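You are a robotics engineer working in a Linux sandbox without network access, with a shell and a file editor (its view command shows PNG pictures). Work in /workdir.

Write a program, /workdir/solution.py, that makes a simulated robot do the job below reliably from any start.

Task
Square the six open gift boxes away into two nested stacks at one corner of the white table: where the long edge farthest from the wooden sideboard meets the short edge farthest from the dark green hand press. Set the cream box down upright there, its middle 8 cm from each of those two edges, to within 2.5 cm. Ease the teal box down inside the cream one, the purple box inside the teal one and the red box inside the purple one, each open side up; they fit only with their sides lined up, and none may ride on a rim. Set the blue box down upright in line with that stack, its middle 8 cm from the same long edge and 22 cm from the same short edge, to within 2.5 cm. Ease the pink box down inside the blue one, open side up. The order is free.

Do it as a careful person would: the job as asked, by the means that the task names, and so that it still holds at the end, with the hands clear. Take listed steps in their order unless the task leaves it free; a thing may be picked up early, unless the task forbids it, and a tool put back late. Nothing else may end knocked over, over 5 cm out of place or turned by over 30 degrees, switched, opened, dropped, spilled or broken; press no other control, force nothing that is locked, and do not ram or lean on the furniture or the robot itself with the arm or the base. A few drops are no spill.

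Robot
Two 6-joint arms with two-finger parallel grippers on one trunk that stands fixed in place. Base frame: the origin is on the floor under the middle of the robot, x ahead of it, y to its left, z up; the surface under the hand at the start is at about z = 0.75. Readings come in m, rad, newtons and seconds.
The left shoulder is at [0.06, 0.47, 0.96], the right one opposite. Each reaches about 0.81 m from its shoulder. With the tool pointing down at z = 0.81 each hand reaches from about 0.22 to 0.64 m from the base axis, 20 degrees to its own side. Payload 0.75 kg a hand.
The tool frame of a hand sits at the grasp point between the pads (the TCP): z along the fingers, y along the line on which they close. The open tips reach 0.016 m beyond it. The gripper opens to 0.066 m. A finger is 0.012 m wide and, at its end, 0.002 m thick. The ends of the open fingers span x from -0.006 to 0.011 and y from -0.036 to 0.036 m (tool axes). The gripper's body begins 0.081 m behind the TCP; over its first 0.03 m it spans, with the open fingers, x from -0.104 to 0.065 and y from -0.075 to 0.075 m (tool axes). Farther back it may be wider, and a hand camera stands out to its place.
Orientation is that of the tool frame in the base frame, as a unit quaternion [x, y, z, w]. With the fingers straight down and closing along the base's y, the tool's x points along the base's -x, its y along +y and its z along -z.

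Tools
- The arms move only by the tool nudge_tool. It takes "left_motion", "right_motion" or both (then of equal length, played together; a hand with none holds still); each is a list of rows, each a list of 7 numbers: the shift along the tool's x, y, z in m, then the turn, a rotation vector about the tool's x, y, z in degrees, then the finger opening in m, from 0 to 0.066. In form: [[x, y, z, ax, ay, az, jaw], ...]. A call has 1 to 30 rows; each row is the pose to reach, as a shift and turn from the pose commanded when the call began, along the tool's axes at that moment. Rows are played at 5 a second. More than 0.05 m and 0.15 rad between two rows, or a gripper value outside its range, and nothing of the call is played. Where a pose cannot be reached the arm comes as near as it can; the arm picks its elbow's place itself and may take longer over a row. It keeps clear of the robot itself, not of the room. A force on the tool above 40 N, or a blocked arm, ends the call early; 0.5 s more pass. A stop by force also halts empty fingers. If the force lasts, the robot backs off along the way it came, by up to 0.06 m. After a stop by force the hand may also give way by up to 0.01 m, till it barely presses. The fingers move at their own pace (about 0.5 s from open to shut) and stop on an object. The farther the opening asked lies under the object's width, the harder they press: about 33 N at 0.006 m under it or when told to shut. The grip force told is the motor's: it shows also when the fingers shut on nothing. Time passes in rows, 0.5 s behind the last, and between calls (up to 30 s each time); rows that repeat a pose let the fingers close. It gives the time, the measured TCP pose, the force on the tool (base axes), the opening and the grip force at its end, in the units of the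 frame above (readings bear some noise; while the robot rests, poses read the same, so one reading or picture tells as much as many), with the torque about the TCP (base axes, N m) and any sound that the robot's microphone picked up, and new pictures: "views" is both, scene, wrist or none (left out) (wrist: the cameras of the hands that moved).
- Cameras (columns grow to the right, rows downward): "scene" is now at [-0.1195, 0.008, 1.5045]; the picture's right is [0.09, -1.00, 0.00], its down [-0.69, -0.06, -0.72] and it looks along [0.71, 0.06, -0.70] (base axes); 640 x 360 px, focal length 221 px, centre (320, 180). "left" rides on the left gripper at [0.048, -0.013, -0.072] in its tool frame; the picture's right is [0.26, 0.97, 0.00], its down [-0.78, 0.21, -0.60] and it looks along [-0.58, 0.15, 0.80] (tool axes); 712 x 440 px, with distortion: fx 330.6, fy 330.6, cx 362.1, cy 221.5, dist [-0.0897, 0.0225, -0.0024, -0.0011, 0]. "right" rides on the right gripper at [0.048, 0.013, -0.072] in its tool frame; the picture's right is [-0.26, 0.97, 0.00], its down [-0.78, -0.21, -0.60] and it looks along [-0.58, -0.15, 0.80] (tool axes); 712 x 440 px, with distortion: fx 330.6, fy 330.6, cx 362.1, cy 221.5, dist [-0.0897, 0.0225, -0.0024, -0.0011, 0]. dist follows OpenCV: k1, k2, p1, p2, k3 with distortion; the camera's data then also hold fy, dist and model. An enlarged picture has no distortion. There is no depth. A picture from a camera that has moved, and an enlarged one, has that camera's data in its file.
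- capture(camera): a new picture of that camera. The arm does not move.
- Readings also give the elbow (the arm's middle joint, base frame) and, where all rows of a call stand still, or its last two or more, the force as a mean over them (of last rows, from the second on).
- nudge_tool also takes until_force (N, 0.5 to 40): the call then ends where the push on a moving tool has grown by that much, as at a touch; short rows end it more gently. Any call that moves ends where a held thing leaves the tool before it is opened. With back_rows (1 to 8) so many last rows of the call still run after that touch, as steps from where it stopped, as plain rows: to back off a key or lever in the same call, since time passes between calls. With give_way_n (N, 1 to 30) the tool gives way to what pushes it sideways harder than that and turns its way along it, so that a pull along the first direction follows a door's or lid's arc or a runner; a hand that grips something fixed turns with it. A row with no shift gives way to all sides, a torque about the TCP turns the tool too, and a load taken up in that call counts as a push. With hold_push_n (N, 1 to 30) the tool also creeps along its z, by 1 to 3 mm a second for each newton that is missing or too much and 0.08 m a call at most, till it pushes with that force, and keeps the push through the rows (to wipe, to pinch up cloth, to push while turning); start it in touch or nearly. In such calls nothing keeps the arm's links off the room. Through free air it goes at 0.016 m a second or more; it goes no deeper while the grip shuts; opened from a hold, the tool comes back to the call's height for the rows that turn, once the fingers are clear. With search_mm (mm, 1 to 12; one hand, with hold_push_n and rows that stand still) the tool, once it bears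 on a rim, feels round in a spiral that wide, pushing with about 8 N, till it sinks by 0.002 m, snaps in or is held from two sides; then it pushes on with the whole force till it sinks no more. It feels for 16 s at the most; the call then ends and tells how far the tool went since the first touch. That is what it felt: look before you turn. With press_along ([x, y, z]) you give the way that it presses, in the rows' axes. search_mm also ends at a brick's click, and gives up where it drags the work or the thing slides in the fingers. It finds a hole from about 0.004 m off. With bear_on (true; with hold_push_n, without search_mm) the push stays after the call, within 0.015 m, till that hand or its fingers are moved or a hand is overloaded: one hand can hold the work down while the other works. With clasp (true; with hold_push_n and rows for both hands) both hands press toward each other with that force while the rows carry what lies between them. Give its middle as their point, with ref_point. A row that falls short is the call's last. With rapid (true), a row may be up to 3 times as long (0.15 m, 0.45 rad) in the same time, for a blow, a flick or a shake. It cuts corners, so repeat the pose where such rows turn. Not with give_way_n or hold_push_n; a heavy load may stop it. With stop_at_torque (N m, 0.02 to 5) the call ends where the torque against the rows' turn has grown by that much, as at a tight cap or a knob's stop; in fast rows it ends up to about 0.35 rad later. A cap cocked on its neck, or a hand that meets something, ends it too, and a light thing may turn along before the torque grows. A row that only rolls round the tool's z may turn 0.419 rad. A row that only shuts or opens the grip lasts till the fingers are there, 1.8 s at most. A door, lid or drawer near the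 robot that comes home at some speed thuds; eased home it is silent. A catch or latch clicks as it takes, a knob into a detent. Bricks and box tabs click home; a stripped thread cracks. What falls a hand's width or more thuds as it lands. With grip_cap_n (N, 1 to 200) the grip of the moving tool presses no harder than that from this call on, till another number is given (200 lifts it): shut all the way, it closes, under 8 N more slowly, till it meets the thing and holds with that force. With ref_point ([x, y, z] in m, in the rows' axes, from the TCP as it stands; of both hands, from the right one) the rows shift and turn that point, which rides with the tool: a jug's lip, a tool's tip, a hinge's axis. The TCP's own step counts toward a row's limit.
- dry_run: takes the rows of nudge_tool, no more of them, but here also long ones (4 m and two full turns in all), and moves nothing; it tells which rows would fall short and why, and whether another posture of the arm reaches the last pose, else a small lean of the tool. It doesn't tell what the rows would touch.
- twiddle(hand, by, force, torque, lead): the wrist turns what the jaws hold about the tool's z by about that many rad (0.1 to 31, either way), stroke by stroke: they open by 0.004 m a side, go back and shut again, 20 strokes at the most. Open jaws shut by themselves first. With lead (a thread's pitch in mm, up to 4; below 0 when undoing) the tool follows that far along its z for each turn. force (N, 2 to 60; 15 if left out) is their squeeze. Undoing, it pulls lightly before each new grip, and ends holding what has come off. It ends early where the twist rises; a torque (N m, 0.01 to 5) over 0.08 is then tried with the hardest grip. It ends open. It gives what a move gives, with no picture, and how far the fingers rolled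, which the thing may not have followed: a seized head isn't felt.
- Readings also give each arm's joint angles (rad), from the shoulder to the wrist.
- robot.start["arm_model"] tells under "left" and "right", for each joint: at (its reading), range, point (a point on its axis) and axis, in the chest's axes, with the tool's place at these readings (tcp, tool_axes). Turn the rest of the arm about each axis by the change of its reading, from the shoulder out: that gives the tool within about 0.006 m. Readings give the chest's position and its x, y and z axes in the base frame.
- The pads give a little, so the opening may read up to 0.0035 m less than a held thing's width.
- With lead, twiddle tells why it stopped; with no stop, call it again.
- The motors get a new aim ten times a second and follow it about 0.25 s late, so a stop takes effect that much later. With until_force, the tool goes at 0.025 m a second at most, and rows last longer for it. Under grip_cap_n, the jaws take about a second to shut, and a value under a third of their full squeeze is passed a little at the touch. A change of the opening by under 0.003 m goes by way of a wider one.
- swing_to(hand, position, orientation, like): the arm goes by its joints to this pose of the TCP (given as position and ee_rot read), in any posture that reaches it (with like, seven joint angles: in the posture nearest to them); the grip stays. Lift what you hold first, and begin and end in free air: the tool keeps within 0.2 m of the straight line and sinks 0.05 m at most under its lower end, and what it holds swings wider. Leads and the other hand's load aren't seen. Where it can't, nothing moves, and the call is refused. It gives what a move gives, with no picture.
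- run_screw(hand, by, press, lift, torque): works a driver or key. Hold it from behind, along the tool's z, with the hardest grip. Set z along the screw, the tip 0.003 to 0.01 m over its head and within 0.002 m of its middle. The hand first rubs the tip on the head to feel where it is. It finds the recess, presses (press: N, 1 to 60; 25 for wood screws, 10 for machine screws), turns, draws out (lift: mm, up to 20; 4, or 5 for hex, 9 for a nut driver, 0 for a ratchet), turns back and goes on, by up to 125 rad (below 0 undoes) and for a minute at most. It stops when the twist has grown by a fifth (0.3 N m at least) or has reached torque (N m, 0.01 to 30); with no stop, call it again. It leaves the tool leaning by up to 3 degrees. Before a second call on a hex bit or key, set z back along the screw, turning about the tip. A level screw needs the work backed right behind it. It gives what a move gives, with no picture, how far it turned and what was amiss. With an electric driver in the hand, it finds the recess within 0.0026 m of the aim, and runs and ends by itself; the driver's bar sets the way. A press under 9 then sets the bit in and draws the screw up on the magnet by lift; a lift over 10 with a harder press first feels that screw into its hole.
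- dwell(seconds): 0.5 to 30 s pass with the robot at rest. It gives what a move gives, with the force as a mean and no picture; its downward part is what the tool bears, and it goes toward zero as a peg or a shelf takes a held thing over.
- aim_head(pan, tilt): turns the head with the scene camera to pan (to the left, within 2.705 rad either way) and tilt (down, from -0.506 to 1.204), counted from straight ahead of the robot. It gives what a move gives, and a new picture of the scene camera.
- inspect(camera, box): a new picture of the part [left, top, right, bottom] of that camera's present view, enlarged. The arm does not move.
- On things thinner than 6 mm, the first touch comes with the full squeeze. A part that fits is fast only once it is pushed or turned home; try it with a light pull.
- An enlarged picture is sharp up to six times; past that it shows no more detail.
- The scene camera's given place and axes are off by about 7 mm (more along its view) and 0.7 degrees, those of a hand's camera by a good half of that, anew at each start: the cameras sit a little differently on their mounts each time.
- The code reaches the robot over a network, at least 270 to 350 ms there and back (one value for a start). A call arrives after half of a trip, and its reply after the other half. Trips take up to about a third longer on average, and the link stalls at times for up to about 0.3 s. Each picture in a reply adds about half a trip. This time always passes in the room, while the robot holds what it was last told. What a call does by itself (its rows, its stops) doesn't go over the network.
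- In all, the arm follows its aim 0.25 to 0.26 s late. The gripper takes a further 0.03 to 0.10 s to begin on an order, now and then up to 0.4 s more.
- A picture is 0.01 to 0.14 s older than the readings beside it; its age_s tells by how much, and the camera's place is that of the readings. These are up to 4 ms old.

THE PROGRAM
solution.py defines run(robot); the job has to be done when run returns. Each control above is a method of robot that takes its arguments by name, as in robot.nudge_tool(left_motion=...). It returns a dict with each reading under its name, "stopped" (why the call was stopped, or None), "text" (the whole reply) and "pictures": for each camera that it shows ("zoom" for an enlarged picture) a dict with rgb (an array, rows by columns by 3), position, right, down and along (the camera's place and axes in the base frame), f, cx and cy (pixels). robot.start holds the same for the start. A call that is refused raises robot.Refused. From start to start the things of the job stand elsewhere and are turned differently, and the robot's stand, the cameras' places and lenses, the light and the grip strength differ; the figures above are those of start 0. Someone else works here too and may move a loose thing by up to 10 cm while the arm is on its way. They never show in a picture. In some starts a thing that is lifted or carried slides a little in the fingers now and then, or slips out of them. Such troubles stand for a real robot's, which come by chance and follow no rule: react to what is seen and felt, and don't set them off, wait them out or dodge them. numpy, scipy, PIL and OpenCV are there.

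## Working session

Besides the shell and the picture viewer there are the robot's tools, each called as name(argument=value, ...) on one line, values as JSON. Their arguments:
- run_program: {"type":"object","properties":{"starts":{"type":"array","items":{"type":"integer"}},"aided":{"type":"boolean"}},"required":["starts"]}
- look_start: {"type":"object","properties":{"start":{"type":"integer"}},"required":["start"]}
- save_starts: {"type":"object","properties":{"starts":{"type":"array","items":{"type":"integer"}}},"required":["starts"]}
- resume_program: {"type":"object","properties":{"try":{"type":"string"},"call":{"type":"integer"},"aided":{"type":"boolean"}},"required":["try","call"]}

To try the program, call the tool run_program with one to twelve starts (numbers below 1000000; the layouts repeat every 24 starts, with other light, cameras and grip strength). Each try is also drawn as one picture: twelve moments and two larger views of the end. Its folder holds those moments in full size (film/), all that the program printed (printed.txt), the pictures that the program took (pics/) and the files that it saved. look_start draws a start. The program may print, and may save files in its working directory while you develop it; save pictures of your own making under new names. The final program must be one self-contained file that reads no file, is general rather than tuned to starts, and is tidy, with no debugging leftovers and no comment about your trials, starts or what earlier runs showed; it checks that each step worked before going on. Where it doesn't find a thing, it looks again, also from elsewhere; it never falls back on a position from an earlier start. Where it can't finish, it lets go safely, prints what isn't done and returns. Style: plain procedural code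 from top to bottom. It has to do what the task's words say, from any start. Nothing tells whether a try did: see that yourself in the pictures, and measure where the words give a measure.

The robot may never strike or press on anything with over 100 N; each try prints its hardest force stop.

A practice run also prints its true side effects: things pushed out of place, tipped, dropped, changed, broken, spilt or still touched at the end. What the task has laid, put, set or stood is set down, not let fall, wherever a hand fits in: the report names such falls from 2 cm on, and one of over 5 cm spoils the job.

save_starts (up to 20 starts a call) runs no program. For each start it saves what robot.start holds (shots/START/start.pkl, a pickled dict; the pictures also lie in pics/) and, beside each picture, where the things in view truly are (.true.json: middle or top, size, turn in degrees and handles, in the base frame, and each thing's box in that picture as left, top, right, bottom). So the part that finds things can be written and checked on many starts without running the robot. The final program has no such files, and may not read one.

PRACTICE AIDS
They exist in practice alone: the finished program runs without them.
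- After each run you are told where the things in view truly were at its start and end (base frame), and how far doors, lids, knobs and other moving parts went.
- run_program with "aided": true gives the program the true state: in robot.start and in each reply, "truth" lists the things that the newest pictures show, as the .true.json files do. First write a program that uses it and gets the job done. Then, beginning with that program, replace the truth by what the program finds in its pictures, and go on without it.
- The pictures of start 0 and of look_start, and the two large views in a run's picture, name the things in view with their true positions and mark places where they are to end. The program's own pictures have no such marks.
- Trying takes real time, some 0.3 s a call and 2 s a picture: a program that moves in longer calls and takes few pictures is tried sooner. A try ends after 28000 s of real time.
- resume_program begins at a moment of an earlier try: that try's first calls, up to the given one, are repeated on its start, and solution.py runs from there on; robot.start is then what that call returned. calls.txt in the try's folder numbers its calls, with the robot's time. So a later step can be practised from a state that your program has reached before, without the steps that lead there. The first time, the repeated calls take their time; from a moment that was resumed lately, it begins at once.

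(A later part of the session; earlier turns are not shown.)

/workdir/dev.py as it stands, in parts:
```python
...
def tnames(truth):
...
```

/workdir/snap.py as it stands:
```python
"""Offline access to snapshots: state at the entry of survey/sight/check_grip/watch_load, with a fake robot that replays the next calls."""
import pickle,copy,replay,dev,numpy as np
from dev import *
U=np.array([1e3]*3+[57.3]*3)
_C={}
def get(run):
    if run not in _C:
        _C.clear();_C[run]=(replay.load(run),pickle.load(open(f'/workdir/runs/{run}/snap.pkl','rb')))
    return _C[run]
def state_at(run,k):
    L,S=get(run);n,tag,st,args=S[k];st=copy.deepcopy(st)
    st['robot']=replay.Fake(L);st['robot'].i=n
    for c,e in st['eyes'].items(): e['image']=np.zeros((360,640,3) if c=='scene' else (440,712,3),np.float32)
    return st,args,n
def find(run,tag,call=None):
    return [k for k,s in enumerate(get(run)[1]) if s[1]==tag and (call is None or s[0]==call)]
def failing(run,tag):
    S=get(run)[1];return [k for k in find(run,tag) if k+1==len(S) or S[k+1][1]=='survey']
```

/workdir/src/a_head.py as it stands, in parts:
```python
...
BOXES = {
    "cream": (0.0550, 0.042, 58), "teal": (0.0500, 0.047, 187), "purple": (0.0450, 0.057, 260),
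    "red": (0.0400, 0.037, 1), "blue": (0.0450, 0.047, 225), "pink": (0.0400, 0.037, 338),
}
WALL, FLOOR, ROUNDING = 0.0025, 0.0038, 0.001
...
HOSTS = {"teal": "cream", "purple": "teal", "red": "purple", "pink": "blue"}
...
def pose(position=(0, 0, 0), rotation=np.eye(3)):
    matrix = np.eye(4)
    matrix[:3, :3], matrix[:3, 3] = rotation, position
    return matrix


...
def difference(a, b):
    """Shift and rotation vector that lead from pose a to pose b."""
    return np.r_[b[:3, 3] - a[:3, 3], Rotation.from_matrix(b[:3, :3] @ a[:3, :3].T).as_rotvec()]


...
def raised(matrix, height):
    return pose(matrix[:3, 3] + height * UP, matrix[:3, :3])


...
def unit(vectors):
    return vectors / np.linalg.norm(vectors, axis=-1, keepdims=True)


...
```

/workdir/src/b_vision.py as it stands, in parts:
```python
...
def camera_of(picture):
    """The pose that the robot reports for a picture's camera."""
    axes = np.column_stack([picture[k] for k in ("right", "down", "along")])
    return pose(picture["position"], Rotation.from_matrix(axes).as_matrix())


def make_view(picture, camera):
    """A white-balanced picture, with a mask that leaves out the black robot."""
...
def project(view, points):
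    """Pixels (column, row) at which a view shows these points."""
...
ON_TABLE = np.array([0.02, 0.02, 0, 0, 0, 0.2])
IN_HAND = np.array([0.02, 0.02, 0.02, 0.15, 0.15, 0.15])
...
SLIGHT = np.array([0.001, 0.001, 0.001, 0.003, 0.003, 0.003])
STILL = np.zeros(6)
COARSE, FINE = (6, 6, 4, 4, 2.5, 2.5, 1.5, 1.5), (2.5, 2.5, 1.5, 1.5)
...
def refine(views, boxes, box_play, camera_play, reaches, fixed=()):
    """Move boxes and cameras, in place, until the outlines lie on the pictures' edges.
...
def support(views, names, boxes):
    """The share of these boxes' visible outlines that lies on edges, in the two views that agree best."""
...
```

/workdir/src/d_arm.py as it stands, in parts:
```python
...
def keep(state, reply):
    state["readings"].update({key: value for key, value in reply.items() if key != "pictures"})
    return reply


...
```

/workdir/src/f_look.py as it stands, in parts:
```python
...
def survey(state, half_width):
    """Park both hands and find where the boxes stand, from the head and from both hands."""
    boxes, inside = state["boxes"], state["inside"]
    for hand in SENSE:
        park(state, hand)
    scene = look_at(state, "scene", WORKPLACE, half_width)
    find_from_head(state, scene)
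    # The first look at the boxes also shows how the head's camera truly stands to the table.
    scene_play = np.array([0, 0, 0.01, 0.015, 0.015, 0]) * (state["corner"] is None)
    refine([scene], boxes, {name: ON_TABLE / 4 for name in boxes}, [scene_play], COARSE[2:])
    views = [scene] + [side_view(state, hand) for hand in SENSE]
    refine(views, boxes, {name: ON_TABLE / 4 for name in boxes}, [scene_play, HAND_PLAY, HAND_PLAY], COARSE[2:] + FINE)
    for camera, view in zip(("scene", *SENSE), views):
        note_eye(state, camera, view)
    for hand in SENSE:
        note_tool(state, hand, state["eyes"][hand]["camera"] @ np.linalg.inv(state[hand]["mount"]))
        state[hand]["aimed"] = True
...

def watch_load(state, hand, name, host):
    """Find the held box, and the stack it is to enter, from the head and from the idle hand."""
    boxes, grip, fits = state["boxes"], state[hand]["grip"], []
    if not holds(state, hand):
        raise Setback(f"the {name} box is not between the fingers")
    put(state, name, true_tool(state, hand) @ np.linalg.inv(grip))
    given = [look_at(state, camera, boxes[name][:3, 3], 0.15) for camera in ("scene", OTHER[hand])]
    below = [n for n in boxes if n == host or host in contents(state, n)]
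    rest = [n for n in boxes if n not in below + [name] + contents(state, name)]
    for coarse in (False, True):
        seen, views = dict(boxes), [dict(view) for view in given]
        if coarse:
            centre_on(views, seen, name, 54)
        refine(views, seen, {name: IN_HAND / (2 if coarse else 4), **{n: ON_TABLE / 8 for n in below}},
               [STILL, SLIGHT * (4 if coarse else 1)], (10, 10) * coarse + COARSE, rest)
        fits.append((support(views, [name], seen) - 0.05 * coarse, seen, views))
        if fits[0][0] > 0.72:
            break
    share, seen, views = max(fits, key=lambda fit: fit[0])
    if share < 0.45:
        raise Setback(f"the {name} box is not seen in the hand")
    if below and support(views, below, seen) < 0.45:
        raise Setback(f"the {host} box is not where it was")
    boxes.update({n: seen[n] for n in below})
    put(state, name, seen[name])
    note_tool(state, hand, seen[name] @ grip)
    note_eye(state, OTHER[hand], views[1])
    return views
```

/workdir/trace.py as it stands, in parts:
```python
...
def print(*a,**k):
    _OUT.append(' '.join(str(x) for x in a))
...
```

View /workdir/v/a.png

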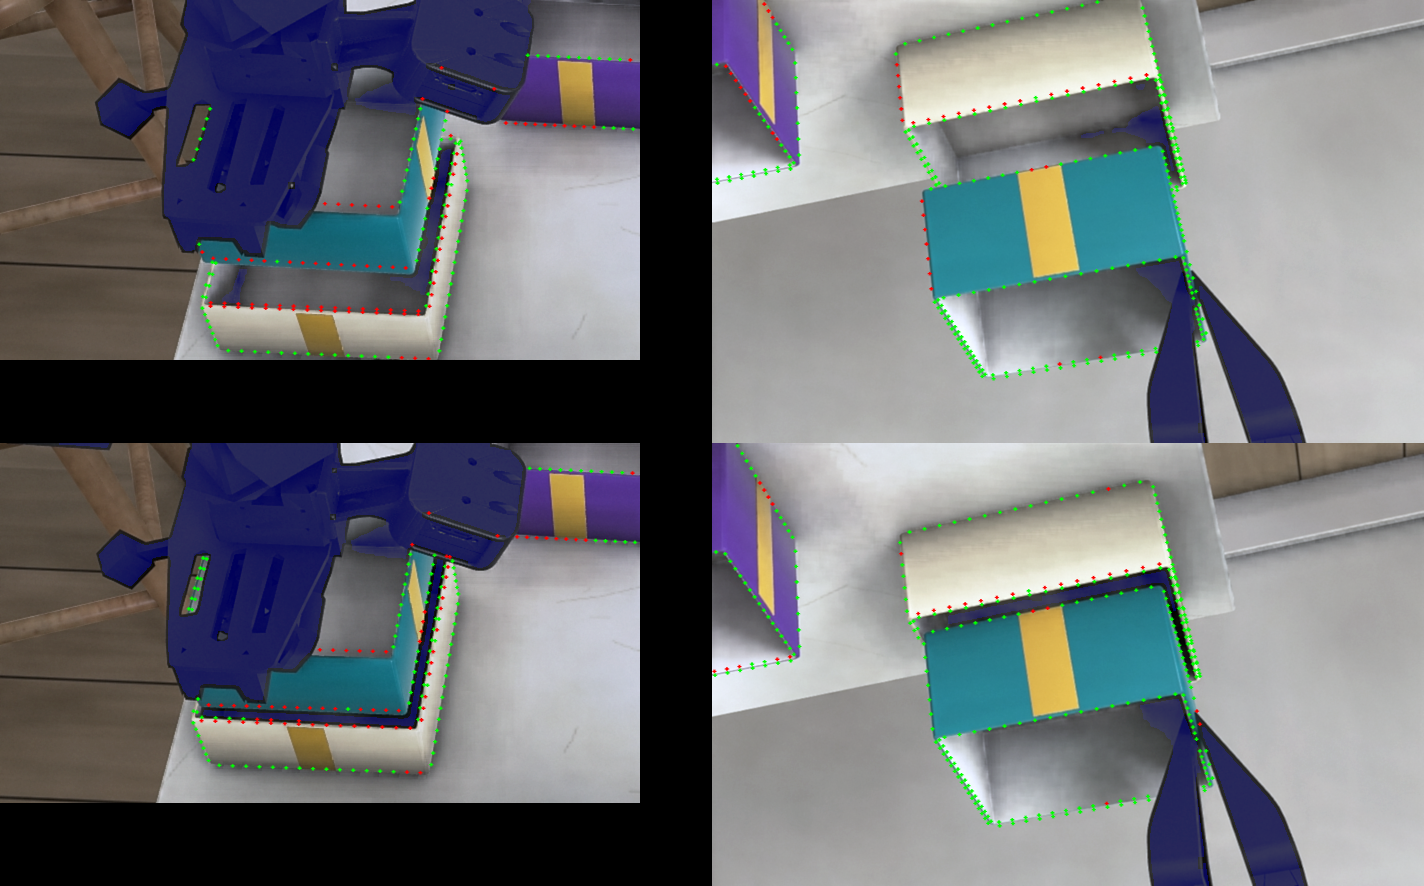

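```bash
cd /workdir; cat > t17.py <<'E'
import snap,dev,sys,glob
from snap import *
E=[]
for run in [r.split('/')[1] for r in sorted(glob.glob('runs/01[45]*/snap.pkl'))]:
    L=get(run)[0];k=find(run,'survey')[0];st,args,n=state_at(run,k)
    T=tnames(L[0][2]['truth'])
    i=next(i for i in range(n,len(L)) if L[i][0]=='inspect');pic=L[i][2]['pictures']['zoom'];given=camera_of(pic)
    st2=state_at(run,find(run,'shift_box')[0])[0];mine=st2['eyes']['scene']['camera']
    if len(T)<6: continue
    B=dict(st2['boxes']);v=make_view(pic,mine)
    # start from my camera, moved so that my boxes come to the true ones
    d=np.mean([T[m][:3,3]-B[m][:3,3] for m in T],0);v['camera']=pose(d)@mine
    refine([v],T,{m:np.array([3e-4,3e-4,0,0,0,0.005]) for m in T},[np.array([.03,.03,.03,.05,.05,.05])],(6,6,6,4,4,4,2.5,2.5,2.5,1.5,1.5,1.5,1.5))
    true=v['camera'];p=np.array([0.36,0.2,0.78]);px=project(v,p)
    ray=lambda c:unit(c[:3,:3]@np.r_[(px-v['centre'])/v['f'],1])
    rng=lambda c:(c[2,3]-0.78)/-ray(c)[2]
    e=lambda c:np.r_[np.degrees(np.arccos(-ray(c)[2])-np.arccos(-ray(true)[2])),(rng(c)/rng(true)-1)*100,np.degrees(np.linalg.norm(difference(true,c)[3:5]))]
    print(run,'true',difference(given,true)*U,'mine',difference(given,mine)[2:5]*U[2:5],'given err',e(given),'my err',e(mine),'%.2f'%support([v],list(T),T));E.append(np.r_[e(given),e(mine)])
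print(np.sqrt((np.array(E)**2).mean(0)))
E
python3 t17.py
```

```text
014_start12 true [-1.06  1.72  4.53 -0.02  0.59  0.53] mine [-4.54 -0.07  0.11] given err [0.56 0.08 0.59] my err [ 0.43 -0.71  0.49] 0.93
014_start13 true [ 0.65 -6.95 -3.27  0.72 -0.18  0.29] mine [-7.25  0.15 -0.17] given err [-0.43 -0.1   0.74] my err [-0.22 -0.84  0.56] 0.85
014_start14 true [ 8.78 -4.33  0.38 -0.01  0.87 -0.39] mine [-16.24  -0.09  -0.32] given err [0.81 0.99 0.87] my err [ 1.07 -0.97  1.19] 0.84
014_start15 true [ 1.84 -5.03 -0.35  0.39  0.76  0.11] mine [-15.52   0.04  -0.25] given err [0.56 0.78 0.86] my err [ 0.81 -1.09  1.07] 0.94
014_start18 true [ 9.92 -0.25 -2.05  0.34  1.01 -0.57] mine [-20.65  -0.02  -0.41] given err [0.81 1.33 1.07] my err [ 1.18 -1.12  1.46] 0.91
014_start9 true [ 4.73  4.62  8.82 -0.19  0.25  0.44] mine [ 4.6  -0.12  0.24] given err [ 0.3  -0.85  0.31] my err [ 0.03 -0.55  0.07] 0.83
015_start20 true [ 6.67 -3.48 -4.97  0.26  1.04 -0.04] mine [-20.25   0.    -0.43] given err [0.87 1.83 1.07] my err [ 1.27 -0.52  1.5 ] 0.79
015_start21 true [10.58 -0.57 -7.49  0.31  0.22 -0.61] mine [-16.95   0.08  -0.34] given err [0.09 1.17 0.38] my err [ 0.43 -0.79  0.61] 0.91
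015_start22 true [ 4.9   0.47 -4.07 -0.18  0.73  0.46] mine [-19.82   0.11  -0.44] given err [0.75 1.55 0.76] my err [ 1.2  -0.68  1.21] 0.85
015_start24 true [-2.72 -3.83 10.71 -0.14  0.52  0.15] mine [ 4.73 -0.04  0.17] given err [ 0.53 -0.8   0.54] my err [ 0.36 -0.36  0.37] 0.75
015_start25 true [ 3.69 -4.75 -1.16  0.48  0.5  -0.45] mine [-10.3    0.08  -0.1 ] given err [0.28 0.52 0.7 ] my err [ 0.4  -0.77  0.73] 0.84
015_start26 true [ 7.36  5.97  3.27 -0.16  0.39  0.74] mine [-4.78 -0.1  -0.03] given err [0.42 0.07 0.42] my err [ 0.41 -0.61  0.42] 0.87
015_start27 true [ 10.93   7.97 -14.52   0.02   0.61  -0.24] mine [-35.26  -0.07  -0.95] given err [0.56 2.8  0.61] my err [ 1.42 -1.15  1.56] 0.87
015_start28 true [ -3.39 -11.03   2.98   0.23   0.8   -0.36] mine [-9.76  0.1  -0.09] given err [0.65 0.44 0.84] my err [ 0.78 -0.77  0.91] 0.90
015_start29 true [ 2.9  -0.34  8.67  0.72 -0.2  -0.46] mine [9.65 0.2  0.23] given err [-0.46 -1.76  0.75] my err [-0.6  -0.61  0.68] 0.87
015_start30 true [16.65  5.06 -1.94 -0.82  1.45 -0.52] mine [-27.83  -0.02  -0.69] given err [1.66 2.41 1.67] my err [ 2.28 -0.74  2.29] 0.84
015_start31 true [-2.12 -0.28 -4.6   0.26  0.2  -0.58] mine [-13.     0.02  -0.24] given err [0.09 0.76 0.32] my err [ 0.31 -0.78  0.5 ] 0.81
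[0.68 1.32 0.8  0.95 0.8  1.07]
```

```bash
cd /workdir; python3 - <<'E'
import re
s=open('src/f_look.py').read();w=s[s.index('def watch_load'):]
for tag,p in (('5','SLIGHT * np.r_[5, 5, 5, 2, 2, 2]'),('6','SLIGHT * np.r_[12, 12, 12, 4, 4, 4]')):
    open(f'exp/p{tag}.py','w').write(w.replace('[STILL, SLIGHT * (4 if coarse else 1)]',f'[{p}, SLIGHT * (4 if coarse else 1)]'))
open('exp/p7.py','w').write(w.replace('[STILL, SLIGHT * (4 if coarse else 1)]','[SLIGHT * np.r_[12, 12, 12, 4, 4, 4]]*2'))
E
for p in 5 6 7; do echo p$p; python3 bench.py exp/p$p.py; done
```

```text
p5
teal 85 mean [-0.18 -0.34 -0.2  -0.21] std [0.47 0.49 0.58 0.39] max [1.1  1.59 3.86 1.21] share [0.64 0.7  0.93] host [0.7  0.84] false [0.08 0.21 0.34]
purple 119 mean [ 0.13 -0.25 -0.84 -0.19] std [0.44 0.57 0.46 0.43] max [1.07 1.76 1.8  1.32] share [0.6  0.66 0.91] host [0.69 0.91] false [0.09 0.21 0.33]
red 91 mean [ 0.21 -0.   -0.74 -0.16] std [0.49 0.48 0.38 0.43] max [1.34 1.14 1.61 1.18] share [0.76 0.86 0.91] host [0.81 0.95] false [0.12 0.24 0.43]
pink 100 mean [ 0.23  0.22 -1.14  0.02] std [0.41 0.56 0.65 0.4 ] max [1.16 1.39 2.38 1.14] share [0.77 0.82 0.91] host [0.78 0.94] false [0.11 0.26 0.34]
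rms xy 0.536 over 1.8: []
p6
teal 85 mean [-0.16 -0.36 -0.19 -0.21] std [0.46 0.43 0.46 0.39] max [1.1  1.43 2.44 1.22] share [0.6  0.7  0.93] host [0.71 0.84] false [0.08 0.2  0.33]
purple 119 mean [ 0.13 -0.24 -0.84 -0.19] std [0.43 0.55 0.44 0.42] max [1.06 1.75 1.74 1.33] share [0.6  0.66 0.91] host [0.69 0.92] false [0.09 0.2  0.33]
red 91 mean [ 0.22  0.01 -0.74 -0.16] std [0.49 0.47 0.37 0.42] max [1.2  1.15 1.58 1.18] share [0.72 0.86 0.92] host [0.82 0.95] false [0.12 0.25 0.42]
pink 100 mean [ 0.24  0.29 -1.09  0.02] std [0.41 0.53 0.61 0.41] max [1.35 1.49 2.24 1.14] share [0.77 0.85 0.91] host [0.8  0.95] false [0.1  0.26 0.34]
rms xy 0.528 over 1.8: []
p7
teal 85 mean [-0.15 -0.32 -0.21 -0.18] std [0.44 0.43 0.49 0.4 ] max [1.13 1.39 2.54 1.09] share [0.66 0.71 0.93] host [0.7  0.85] false [0.08 0.21 0.34]
purple 119 mean [ 0.12 -0.23 -0.8  -0.18] std [0.44 0.53 0.44 0.42] max [1.12 1.61 1.72 1.32] share [0.6  0.66 0.91] host [0.74 0.92] false [0.09 0.2  0.35]
red 91 mean [ 0.2   0.03 -0.73 -0.14] std [0.48 0.46 0.4  0.41] max [1.21 1.11 1.71 1.13] share [0.76 0.86 0.91] host [0.83 0.95] false [0.12 0.25 0.41]
pink 100 mean [ 0.22  0.24 -0.82  0.  ] std [0.39 0.52 0.56 0.42] max [1.34 1.24 2.03 1.2 ] share [0.74 0.85 0.91] host [0.8  0.95] false [0.11 0.26 0.34]
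rms xy 0.507 over 1.8: []
```

```bash
cd /workdir; python3 - <<'E'
p='src/f_look.py';s=open(p).read()
s=s.replace('''        refine(views, seen, {name: IN_HAND / (2 if coarse else 4), **{n: ON_TABLE / 8 for n in below}},
               [STILL, SLIGHT * (4 if coarse else 1)], (10, 10) * coarse + COARSE, rest)''','''        # With a host in view only the boxes' relation counts, so both cameras may give way.
        camera_play = [LOOSE, LOOSE] if below else [STILL, SLIGHT * (4 if coarse else 1)]
        refine(views, seen, {name: IN_HAND / (2 if coarse else 4), **{n: ON_TABLE / 8 for n in below}},
               camera_play, (10, 10) * coarse + COARSE, rest)''')
s=s.replace("np.array([0, 0, 0.01, 0.015, 0.015, 0])","np.array([0, 0, 0.008, 0.004, 0.004, 0])")
open(p,'w').write(s)
p='src/b_vision.py';s=open(p).read()
s=s.replace('''STILL = np.zeros(6)''','''LOOSE = np.full(6, 0.012)
STILL = np.zeros(6)''')
open(p,'w').write(s)
E
cat > bench2.py <<'E'
"""Shares of true boxes and of falsely supposed nests in all logged surveys."""
import snap,dev,sys,glob,os,multiprocessing as mp
from snap import *
cv2.setNumThreads(1)
_la=dev.look_at
def look(state,camera,centre,hw):
    r=state['robot']
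    if r.i+1<len(r.L) and r.L[r.i+1][0]=='inspect' and r.L[r.i+1][1]['camera']==camera:
        v=_la(state,camera,centre,hw)
        if camera=='scene': state.setdefault('wide',v)
        return v
    return state['wide']
dev.look_at=look
def park(state,hand):
    r=state['robot']
    while r.L[r.i+1][0]!='inspect':
        r.i+=1;keep(state,r.L[r.i][2])
        if r.L[r.i][0]=='swing_to': state[r.L[r.i][1]['hand']]['aimed']=False
dev.park=park
def one(run):
    L=get(run)[0];R=[];S=find(run,'survey')
    for k in S[:12]:
        st,args,n=state_at(run,k);before=set(st['boxes']);ins=dict(st['inside'])
        fa=dev.find_anyhow;called=[]
        dev.find_anyhow=lambda v,m,o:called.append(m)
        V=dev.survey(st,*args);dev.find_anyhow=fa;B=st['boxes']
        if called: print(run,n,'missing',called)
        for m in B: R.append((run,n,m,'nest' if m in st['inside'] else 'true',dev.support(V,[m],B)))
        for m,h in HOSTS.items():
            if m not in st['inside'] and h in B:
                F={**B,m:raised(B[h],FLOOR)};dev.refine(V,F,{m:ON_TABLE/4},[STILL]*len(V),COARSE[2:]+FINE)
                R.append((run,n,m,'false',dev.support(V,[m],F)*(np.linalg.norm((F[m]-B[h])[:2,3])<0.0055)))
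    return R
runs=[r.split('/')[1] for r in sorted(glob.glob('runs/%s*/snap.pkl'%os.environ.get('RUNS','01[45]')))]
with mp.Pool(2) as P: R=sum(P.map(one,runs,1),[])
for kind in ('true','nest','false'):
    for m in BOXES:
        r=sorted([x for x in R if x[2]==m and x[3]==kind],key=lambda x:x[4])
        if r: print(kind,m,len(r),np.percentile([x[4] for x in r],[0,5,50,95,100]),r[-1 if kind=='false' else 0][:2])
E
time python3 bench2.py
```

```text
015_start20 1 missing ['cream']
015_start30 166 missing ['red']
true cream 154 [0.68 0.73 0.89 0.98 1.  ] ('015_start26', 161)
true teal 40 [0.67 0.68 0.87 0.94 0.96] ('015_start22', 96)
true purple 59 [0.74 0.81 0.87 0.94 0.99] ('015_start22', 129)
true red 101 [0.82 0.86 0.97 0.99 1.  ] ('014_start13', 1)
true blue 155 [0.55 0.63 0.88 0.98 1.  ] ('015_start22', 54)
true pink 139 [0.8  0.87 0.94 0.98 1.  ] ('015_start20', 124)
nest teal 115 [0.78 0.88 0.96 0.99 1.  ] ('015_start24', 129)
nest purple 96 [0.77 0.82 0.94 0.99 1.  ] ('015_start22', 195)
nest red 53 [0.66 0.79 0.94 1.   1.  ] ('015_start30', 157)
nest pink 16 [0.78 0.82 0.94 1.   1.  ] ('015_start20', 271)
false teal 39 [0.16 0.19 0.25 0.39 0.46] ('015_start26', 1)
false purple 59 [0.   0.   0.19 0.32 0.4 ] ('015_start26', 67)
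false red 102 [0.1  0.12 0.2  0.63 0.77] ('015_start30', 186)
false pink 139 [0.   0.13 0.2  0.28 0.35] ('015_start20', 30)
real	4m9.359s
user	7m53.521s
sys	0m4.822s
```

```bash
cd /workdir && wc -l src/*.py && cat build.sh && cat src/a_head.py src/b_vision.py
```

```text
  102 src/a_head.py
  261 src/b_vision.py
  195 src/c_find.py
  155 src/d_arm.py
  153 src/e_plan.py
  213 src/f_look.py
  151 src/g_carry.py
   70 src/h_run.py
 1300 total
#!/bin/bash
cd /workdir
cat src/*.py > solution.py
if [ "$1" != final ]; then cat trace.py >> solution.py; fi
python3 -c "import ast;ast.parse(open('/workdir/solution.py').read())" && wc -l solution.py
"""Square six open gift boxes away into two nested stacks at a corner of the table.

A box is wider than the gripper, so it is carried by a pinch on one wall or, if it has to sink
below its host's rim, by fingers spread inside it. Boxes are found by fitting their known shape
to pictures. The hand's own camera guides each grip; the head camera and the camera of the idle
hand together guide each box into its place. The whole table is looked over again after every move.
Poses are 4 x 4 matrices; a box's pose is that of the middle of its underside.
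"""
import cv2
import numpy as np
from scipy.optimize import least_squares
from scipy.spatial.transform import Rotation

TABLE_Z = 0.75
# Half width, height (m) and hue (degrees) of each box.
BOXES = {
    "cream": (0.0550, 0.042, 58), "teal": (0.0500, 0.047, 187), "purple": (0.0450, 0.057, 260),
    "red": (0.0400, 0.037, 1), "blue": (0.0450, 0.047, 225), "pink": (0.0400, 0.037, 338),
}
WALL, FLOOR, ROUNDING = 0.0025, 0.0038, 0.001
UP = np.array([0.0, 0.0, 1.0])
SIDES = np.array([[1.0, 0, 0], [0, 1.0, 0], [-1.0, 0, 0], [0, -1.0, 0]])
# What goes inside what, and where the two outer boxes go: from the long edge and from the short edge.
HOSTS = {"teal": "cream", "purple": "teal", "red": "purple", "pink": "blue"}
PLACES = {"cream": (0.08, 0.08), "blue": (0.08, 0.22)}

# The robot: the sense of each arm's joints, its links, and the gripper in the tool frame.
SENSE = {"left": -1.0, "right": 1.0}
OTHER = {"left": "right", "right": "left"}
UPPER_ARM, CRANK, FOREARM, HAND = 0.30585, 0.196, 0.3, 0.1997
WIDE_OPEN = 0.066
TIP_MIDDLE, TIP_CORNER = np.array([0.0025, 0, 0.016]), np.array([0.0085, 0, 0.016])


class Setback(Exception):
    """A step did not go as planned; the scene has to be looked at afresh."""


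# ---------------------------------------------------------------- geometry

def turn(axis, angle):
    """Rotation matrix about the x (0), y (1) or z (2) axis."""
    i, j = (axis + 1) % 3, (axis + 2) % 3
    rot = np.zeros(np.shape(angle) + (3, 3)) + np.eye(3)
    rot[..., i, i] = rot[..., j, j] = np.cos(angle)
    rot[..., j, i], rot[..., i, j] = np.sin(angle), -np.sin(angle)
    return rot


def pose(position=(0, 0, 0), rotation=np.eye(3)):
    matrix = np.eye(4)
    matrix[:3, :3], matrix[:3, 3] = rotation, position
    return matrix


def upright(x, y, yaw, z=TABLE_Z):
    return pose((x, y, z), turn(2, yaw))


def apply(matrix, points):
    return points @ matrix[:3, :3].T + matrix[:3, 3]


def difference(a, b):
    """Shift and rotation vector that lead from pose a to pose b."""
    return np.r_[b[:3, 3] - a[:3, 3], Rotation.from_matrix(b[:3, :3] @ a[:3, :3].T).as_rotvec()]


def displaced(matrix, step):
    return pose(matrix[:3, 3] + step[:3], Rotation.from_rotvec(step[3:]).as_matrix() @ matrix[:3, :3])


def raised(matrix, height):
    return pose(matrix[:3, 3] + height * UP, matrix[:3, :3])


def yaw_of(matrix):
    return np.arctan2(matrix[1, 0] - matrix[0, 1], matrix[0, 0] + matrix[1, 1])


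def tilt_of(matrix):
    return np.arccos(np.clip(matrix[2, 2], -1, 1))


def square_angle(angle):
    """An angle between two squares, brought within 45 degrees."""
    return (angle + np.pi / 4) % (np.pi / 2) - np.pi / 4


def unit(vectors):
    return vectors / np.linalg.norm(vectors, axis=-1, keepdims=True)


def corners_of(name, at):
    """The four lower corners of a box, then the four upper ones."""
    lower = BOXES[name][0] * (SIDES + np.roll(SIDES, 1, 0))
    return apply(at, np.vstack([lower, lower + BOXES[name][1] * UP]))


def levelled(at, z):
    return upright(*at[:2, 3], yaw_of(at), z)


# ---------------------------------------------------------------- pictures

def camera_of(picture):
    """The pose that the robot reports for a picture's camera."""
    axes = np.column_stack([picture[k] for k in ("right", "down", "along")])
    return pose(picture["position"], Rotation.from_matrix(axes).as_matrix())


def make_view(picture, camera):
    """A white-balanced picture, with a mask that leaves out the black robot."""
    rgb = np.asarray(picture["rgb"], np.float32)
    pixels = rgb[::4, ::4].reshape(-1, 3)
    grey = pixels.mean(1)
    neutral = (np.ptp(pixels, axis=1) < 0.3 * grey) & (pixels.max(1) < 252) & (grey > 70)
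    white = np.full(3, 200.0)
    if neutral.sum() > 50:
        white = np.median(pixels[neutral & (grey >= np.median(grey[neutral]))], axis=0)
    image = (rgb / white).astype(np.float32)
    smooth = cv2.blur(image, (3, 3))
    dark = (smooth.max(2) < 0.34) & (np.ptp(smooth, axis=2) < 0.065)
    dark = cv2.morphologyEx(dark.astype(np.uint8), cv2.MORPH_OPEN, np.ones((7, 7), np.uint8))
    return {
        "camera": camera, "image": image, "f": picture["f"], "maps": {},
        "centre": np.array([picture["cx"], picture["cy"]]) - 0.5,
        "dist": np.asarray(picture.get("dist", np.zeros(5))),
        "free": 1 - cv2.erode(dark, np.ones((5, 5), np.uint8)).astype(np.float32),
    }


def project(view, points):
    """Pixels (column, row) at which a view shows these points."""
    local = (points - view["camera"][:3, 3]) @ view["camera"][:3, :3]
    depth = np.maximum(local[..., 2], 1e-3)
    x, y = np.clip(local[..., 0] / depth, -3, 3), np.clip(local[..., 1] / depth, -3, 3)
    k1, k2, p1, p2 = view["dist"][:4]
    r2 = x * x + y * y
    radial = 1 + k1 * r2 + k2 * r2 * r2
    bent = [x * radial + 2 * p1 * x * y + p2 * (r2 + 2 * x * x),
            y * radial + 2 * p2 * x * y + p1 * (r2 + 2 * y * y)]
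    return view["centre"] + view["f"] * np.stack(bent, -1)


def sample(image, pixels, border=cv2.BORDER_CONSTANT):
    """Values of an image at a two-dimensional array of pixels."""
    return cv2.remap(image, pixels.astype(np.float32), None, cv2.INTER_LINEAR, borderMode=border)


def tint(colours, name):
    """How strongly white-balanced colours show the hue of a box."""
    hue = np.radians(BOXES[name][2])
    a = colours @ np.float32([0.816, -0.408, -0.408])
    b = colours @ np.float32([0.0, 0.707, -0.707])
    along, across = a * np.cos(hue) + b * np.sin(hue), b * np.cos(hue) - a * np.sin(hue)
    if name == "cream":
        return np.clip(along - 0.7 * np.abs(across), -0.03, 0.14).astype(np.float32)
    return np.maximum(along - 1.3 * np.abs(across), 0).astype(np.float32)


def edge_maps(view, name, blur):
    """Tint and brightness of a view, blurred, as two channels."""
    if (name, blur) not in view["maps"]:
        if name not in view["maps"]:
            view["maps"][name] = np.dstack([tint(view["image"], name), np.minimum(view["image"].mean(2), 1.5)])
        view["maps"][name, blur] = cv2.GaussianBlur(view["maps"][name], (0, 0), blur)
    return view["maps"][name, blur]


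# ---------------------------------------------------------------- fitting boxes to pictures

# How far a box or a camera may move in a fit, and the reaches in pixels of a fit's rounds.
ON_TABLE = np.array([0.02, 0.02, 0, 0, 0, 0.2])
IN_HAND = np.array([0.02, 0.02, 0.02, 0.15, 0.15, 0.15])
BETWEEN_PADS = np.array([0.004, 0.001, 0.004, 0.015, 0.08, 0.004])
HAND_PLAY = np.array([0.012, 0.012, 0.012, 0.1, 0.1, 0.1])
SLIGHT = np.array([0.001, 0.001, 0.001, 0.003, 0.003, 0.003])
LOOSE = np.full(6, 0.012)
STILL = np.zeros(6)
COARSE, FINE = (6, 6, 4, 4, 2.5, 2.5, 1.5, 1.5), (2.5, 2.5, 1.5, 1.5)


def hidden_by(points, eye, name, at):
    """Which points lie behind a wall or the floor of this box, as seen from the eye."""
    half, height, _ = BOXES[name]
    back = np.linalg.inv(at)
    start, ray = apply(back, points), apply(back, eye) - apply(back, points)
    hidden = np.zeros(len(points), bool)
    middle = half - WALL / 2
    for axis, level in ((0, middle), (0, -middle), (1, middle), (1, -middle), (2, FLOOR / 2)):
        t = (level - start[:, axis]) / np.where(np.abs(ray[:, axis]) < 1e-9, 1e-9, ray[:, axis])
        hit = start + t[:, None] * ray
        hidden |= ((t > 0) & (t < 1) & (np.abs(hit[:, :2]).max(1) < half + 0.001)
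                   & (hit[:, 2] > -0.001) & (hit[:, 2] < height + 0.0015))
    return hidden


def outline(view, name, at, others):
    """Visible points where the box's coloured paper ends in this view.

    Returns the points, their pixels, the direction in the picture that leads off the paper,
    and whether each lies on the rim.
    """
    half, height, _ = BOXES[name]
    eye = view["camera"][:3, 3]
    local_eye = apply(np.linalg.inv(at), eye)
    facing = SIDES @ local_eye > half
    inset, spread = half - ROUNDING, np.linspace(-0.93, 0.93, 16)[:, None]
    edges = []
    for k, out in enumerate(SIDES):
        along = SIDES[(k + 1) % 4]
        line = inset * (out + spread * along)
        rim = line + (height - ROUNDING) * UP
        if local_eye[2] > height:
            edges.append((rim, along, -out, True))
        if facing[k] != (local_eye[2] > height) or (facing[k] and name == "cream"):
            edges.append((rim, along, out if local_eye[2] > height else UP, True))
        if facing[k] != (local_eye[2] < 0):
            edges.append((line + ROUNDING * UP, along, out - UP, False))
        if facing[k] != facing[(k + 1) % 4]:
            corner = inset * (out + along) + height * np.linspace(0.1, 0.9, 7)[:, None] * UP
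            edges.append((corner, UP, out + along, False))
    axis_points = np.vstack([edge[0] for edge in edges])
    tangent, away, on_rim = (np.repeat([edge[i] for edge in edges], [len(edge[0]) for edge in edges], 0)
                             for i in (1, 2, 3))
    normal = unit(np.cross(tangent, local_eye - axis_points))
    normal *= np.sign((normal * away).sum(1))[:, None]
    inward = on_rim & ((away[:, :2] * axis_points[:, :2]).sum(1) < 0)
    points = apply(at, axis_points + ROUNDING * np.where(inward, 0.6, 1.0)[:, None] * normal)
    pixels = project(view, points)
    run = unit(project(view, points + 1e-4 * tangent @ at[:3, :3].T) - pixels + 1e-12)
    off = run[:, ::-1] * (1, -1)
    off *= np.sign((off * (project(view, points + 1e-4 * normal @ at[:3, :3].T) - pixels)).sum(1))[:, None]
    seen = (points - eye) @ view["camera"][:3, 2] > 0.02
    for other, other_at in others.items():
        if other != name:
            seen &= ~hidden_by(points, eye, other, other_at)
    return points[seen], pixels[seen], off[seen], on_rim[seen]


def edge_response(view, name, before, after, on_rim, blur):
    """Strength of the step off the box's paper between two arrays of pixels; about 1 for a clear edge."""
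    maps = edge_maps(view, name, blur)
    drop = sample(maps, before, cv2.BORDER_REPLICATE) - sample(maps, after, cv2.BORDER_REPLICATE)
    if name == "cream":
        light = np.where(on_rim[:, None], drop[..., 1], 0.6 * np.abs(drop[..., 1]))
        strength = (drop[..., 0] + 0.3 * light) / 0.02
    else:
        strength = (drop[..., 0] - 0.25 * on_rim[:, None] * np.minimum(drop[..., 1], 0)) / 0.025
    return np.maximum(strength, 0) * (sample(view["free"], (before + after) / 2) > 0.99)


def measure_edges(view, name, at, others, reach):
    """For each visible outline point, the offset in pixels to the edge found near it."""
    points, pixels, off, on_rim = outline(view, name, at, others)
    if len(points):
        usable = sample(view["free"], pixels[None])[0] > 0.99
        points, pixels, off, on_rim = points[usable], pixels[usable], off[usable], on_rim[usable]
    if not len(points):
        return points, off, np.zeros(0), np.zeros(0)
    blur = 0.7 if reach < 3 else 1.2 if reach < 8 else 2.0
    offsets = np.linspace(-2.5, 2.5, 31) * max(reach, 1.5)
    middle = pixels[:, None] + offsets[:, None] * off[:, None]
    half_step, run = (0.4 + 0.6 * blur) * off[:, None], (off[:, ::-1] * (1, -1))[:, None]
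    response = np.mean([edge_response(view, name, middle + s * run - half_step, middle + s * run + half_step,
                                      on_rim, blur) for s in (-3, -1.5, 0, 1.5, 3)], axis=0)
    left, centre, right = response[:, :-2], response[:, 1:-1], response[:, 2:]
    merit = np.tanh(centre) * np.exp(-0.5 * (offsets[1:-1] / reach) ** 2) * (centre > left) * (centre >= right)
    best = np.arange(len(points)), merit.argmax(1)
    bend = np.minimum(left[best] - 2 * centre[best] + right[best], -1e-6)
    fine = np.clip(0.5 * (left[best] - right[best]) / bend, -0.5, 0.5)
    offset = offsets[1:-1][best[1]] + fine * (offsets[1] - offsets[0])
    weight = np.tanh(centre[best]) ** 2 * (merit[best] > 0) / (1 + (offset / (0.7 * reach)) ** 2) ** 2
    return points, off, offset, weight


def refine(views, boxes, box_play, camera_play, reaches, fixed=()):
    """Move boxes and cameras, in place, until the outlines lie on the pictures' edges.

    box_play (by name) and camera_play (one for each view) hold six standard deviations, three
    for a shift and three for a turn. Boxes named in fixed are measured, but stay as they are.
    """
    names = list(box_play)
    play = np.maximum(np.concatenate([box_play[n] for n in names] + list(camera_play)), 1e-6)
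    prior = [boxes[n] for n in names] + [view["camera"] for view in views]
    for reach in reaches:
        now = [boxes[n] for n in names] + [view["camera"] for view in views]
        normal = np.diag(play ** -2.0)
        pull = np.concatenate([difference(a, b) for a, b in zip(now, prior)]) / play ** 2
        for v, view in enumerate(views):
            eye, axes = view["camera"][:3, 3], view["camera"][:3, :3]
            for name in names + list(fixed):
                points, off, offset, weight = measure_edges(view, name, boxes[name], boxes, reach)
                local = (points - eye) @ axes
                slope = np.column_stack([off, -(off * local[:, :2]).sum(1) / local[:, 2]])
                slope = view["f"] / local[:, 2:] * slope @ axes.T
                rows = np.zeros((len(points), len(play)))
                c = 6 * (len(names) + v)
                rows[:, c:c + 6] = -np.hstack([slope, np.cross(points - eye, slope)])
                if name in box_play:
                    b = 6 * names.index(name)
                    rows[:, b:b + 6] = np.hstack([slope, np.cross(points - boxes[name][:3, 3], slope)])
                weighted = rows.T * weight / max(reach, 1.0) ** 2
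                normal += weighted @ rows
                pull += weighted @ offset
        steps = np.linalg.solve(normal, pull).reshape(-1, 6)
        for name, step in zip(names, steps):
            boxes[name] = displaced(boxes[name], step)
        for view, step in zip(views, steps[len(names):]):
            view["camera"] = displaced(view["camera"], step)


def agreement(view, name, boxes):
    """The share of the box's visible outline that lies on edges, and how many points are visible."""
    weight = measure_edges(view, name, boxes[name], boxes, 2.0)[3]
    return (float(np.mean(weight > 0.12)) if len(weight) else 0.0), len(weight)


def support(views, names, boxes):
    """The share of these boxes' visible outlines that lies on edges, in the two views that agree best."""
    shares = []
    for view in views:
        share, count = np.array([agreement(view, name, boxes) for name in names]).T
        if count.sum() >= 12:
            shares.append(share @ count / count.sum())
    return np.mean(sorted(shares)[-2:]) if shares else 0.0


def likely_shifts(view, names, boxes, span, stride=2):
    """Shifts of the picture, in pixels, that bring the outlines of these boxes near edges; the best first."""
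    steps = np.arange(-(span // stride), span // stride + 1) * stride
    shifts = np.stack(np.meshgrid(steps, steps), -1)
    score = np.zeros(shifts.shape[:2])
    for name in names:
        _, pixels, off, on_rim = (part[::2] for part in outline(view, name, boxes[name], boxes))
        near = ((pixels > -span) & (pixels < np.add(view["free"].shape[::-1], span))).all(1)
        if near.any():
            middle, half_step = pixels[near, None] + shifts.reshape(-1, 2), 1.3 * off[near, None]
            response = np.tanh(edge_response(view, name, middle - half_step, middle + half_step, on_rim[near], 1.2))
            for row in response.astype(np.float32).reshape(-1, *score.shape):
                score += sum(cv2.dilate(row, np.ones((size, size), np.uint8)) for size in (3, 7))
    score = cv2.GaussianBlur(score, (0, 0), 1.0) * (1 - 0.15 * (shifts ** 2).sum(2) / span ** 2)
    peaks = np.argwhere(score >= cv2.dilate(score, np.ones((9, 9), np.uint8)))
    return sorted(((score[i, j], shifts[i, j]) for i, j in peaks), key=lambda peak: -peak[0])[:3]


def place_camera(view, boxes, box_play, afresh):
    """Fit a hand camera's pose, in place, to the boxes that it shows; afresh after a long move of the hand."""
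    given, trials, fits = view["camera"], [], []
    span, play, rolls = (90, HAND_PLAY, (0, -4, 4)) if afresh else (30, HAND_PLAY / 6, (0,))
    for roll in np.radians(rolls):
        camera = given @ pose(rotation=turn(2, roll))
        for score, shift in likely_shifts({**view, "camera": camera}, list(boxes), boxes, span):
            swing = Rotation.from_rotvec(np.r_[shift[1], -shift[0], 0] / view["f"]).as_matrix()
            trials.append((score, camera @ pose(rotation=swing)))
    for _, camera in [(0, given)] + sorted(trials, key=lambda trial: -trial[0])[:3 if afresh else 1]:
        view["camera"], seen = camera, dict(boxes)
        refine([view], seen, box_play, [play], (14, 14, 10, 10) + COARSE, [n for n in boxes if n not in box_play])
        matched = sum(np.prod(agreement(view, n, seen)) * (3 if n in box_play else 1) for n in boxes)
        fits.append((matched * (1 if fits else 1.05), view["camera"], seen))
    _, view["camera"], seen = max(fits, key=lambda fit: fit[0])
    boxes.update(seen)
```

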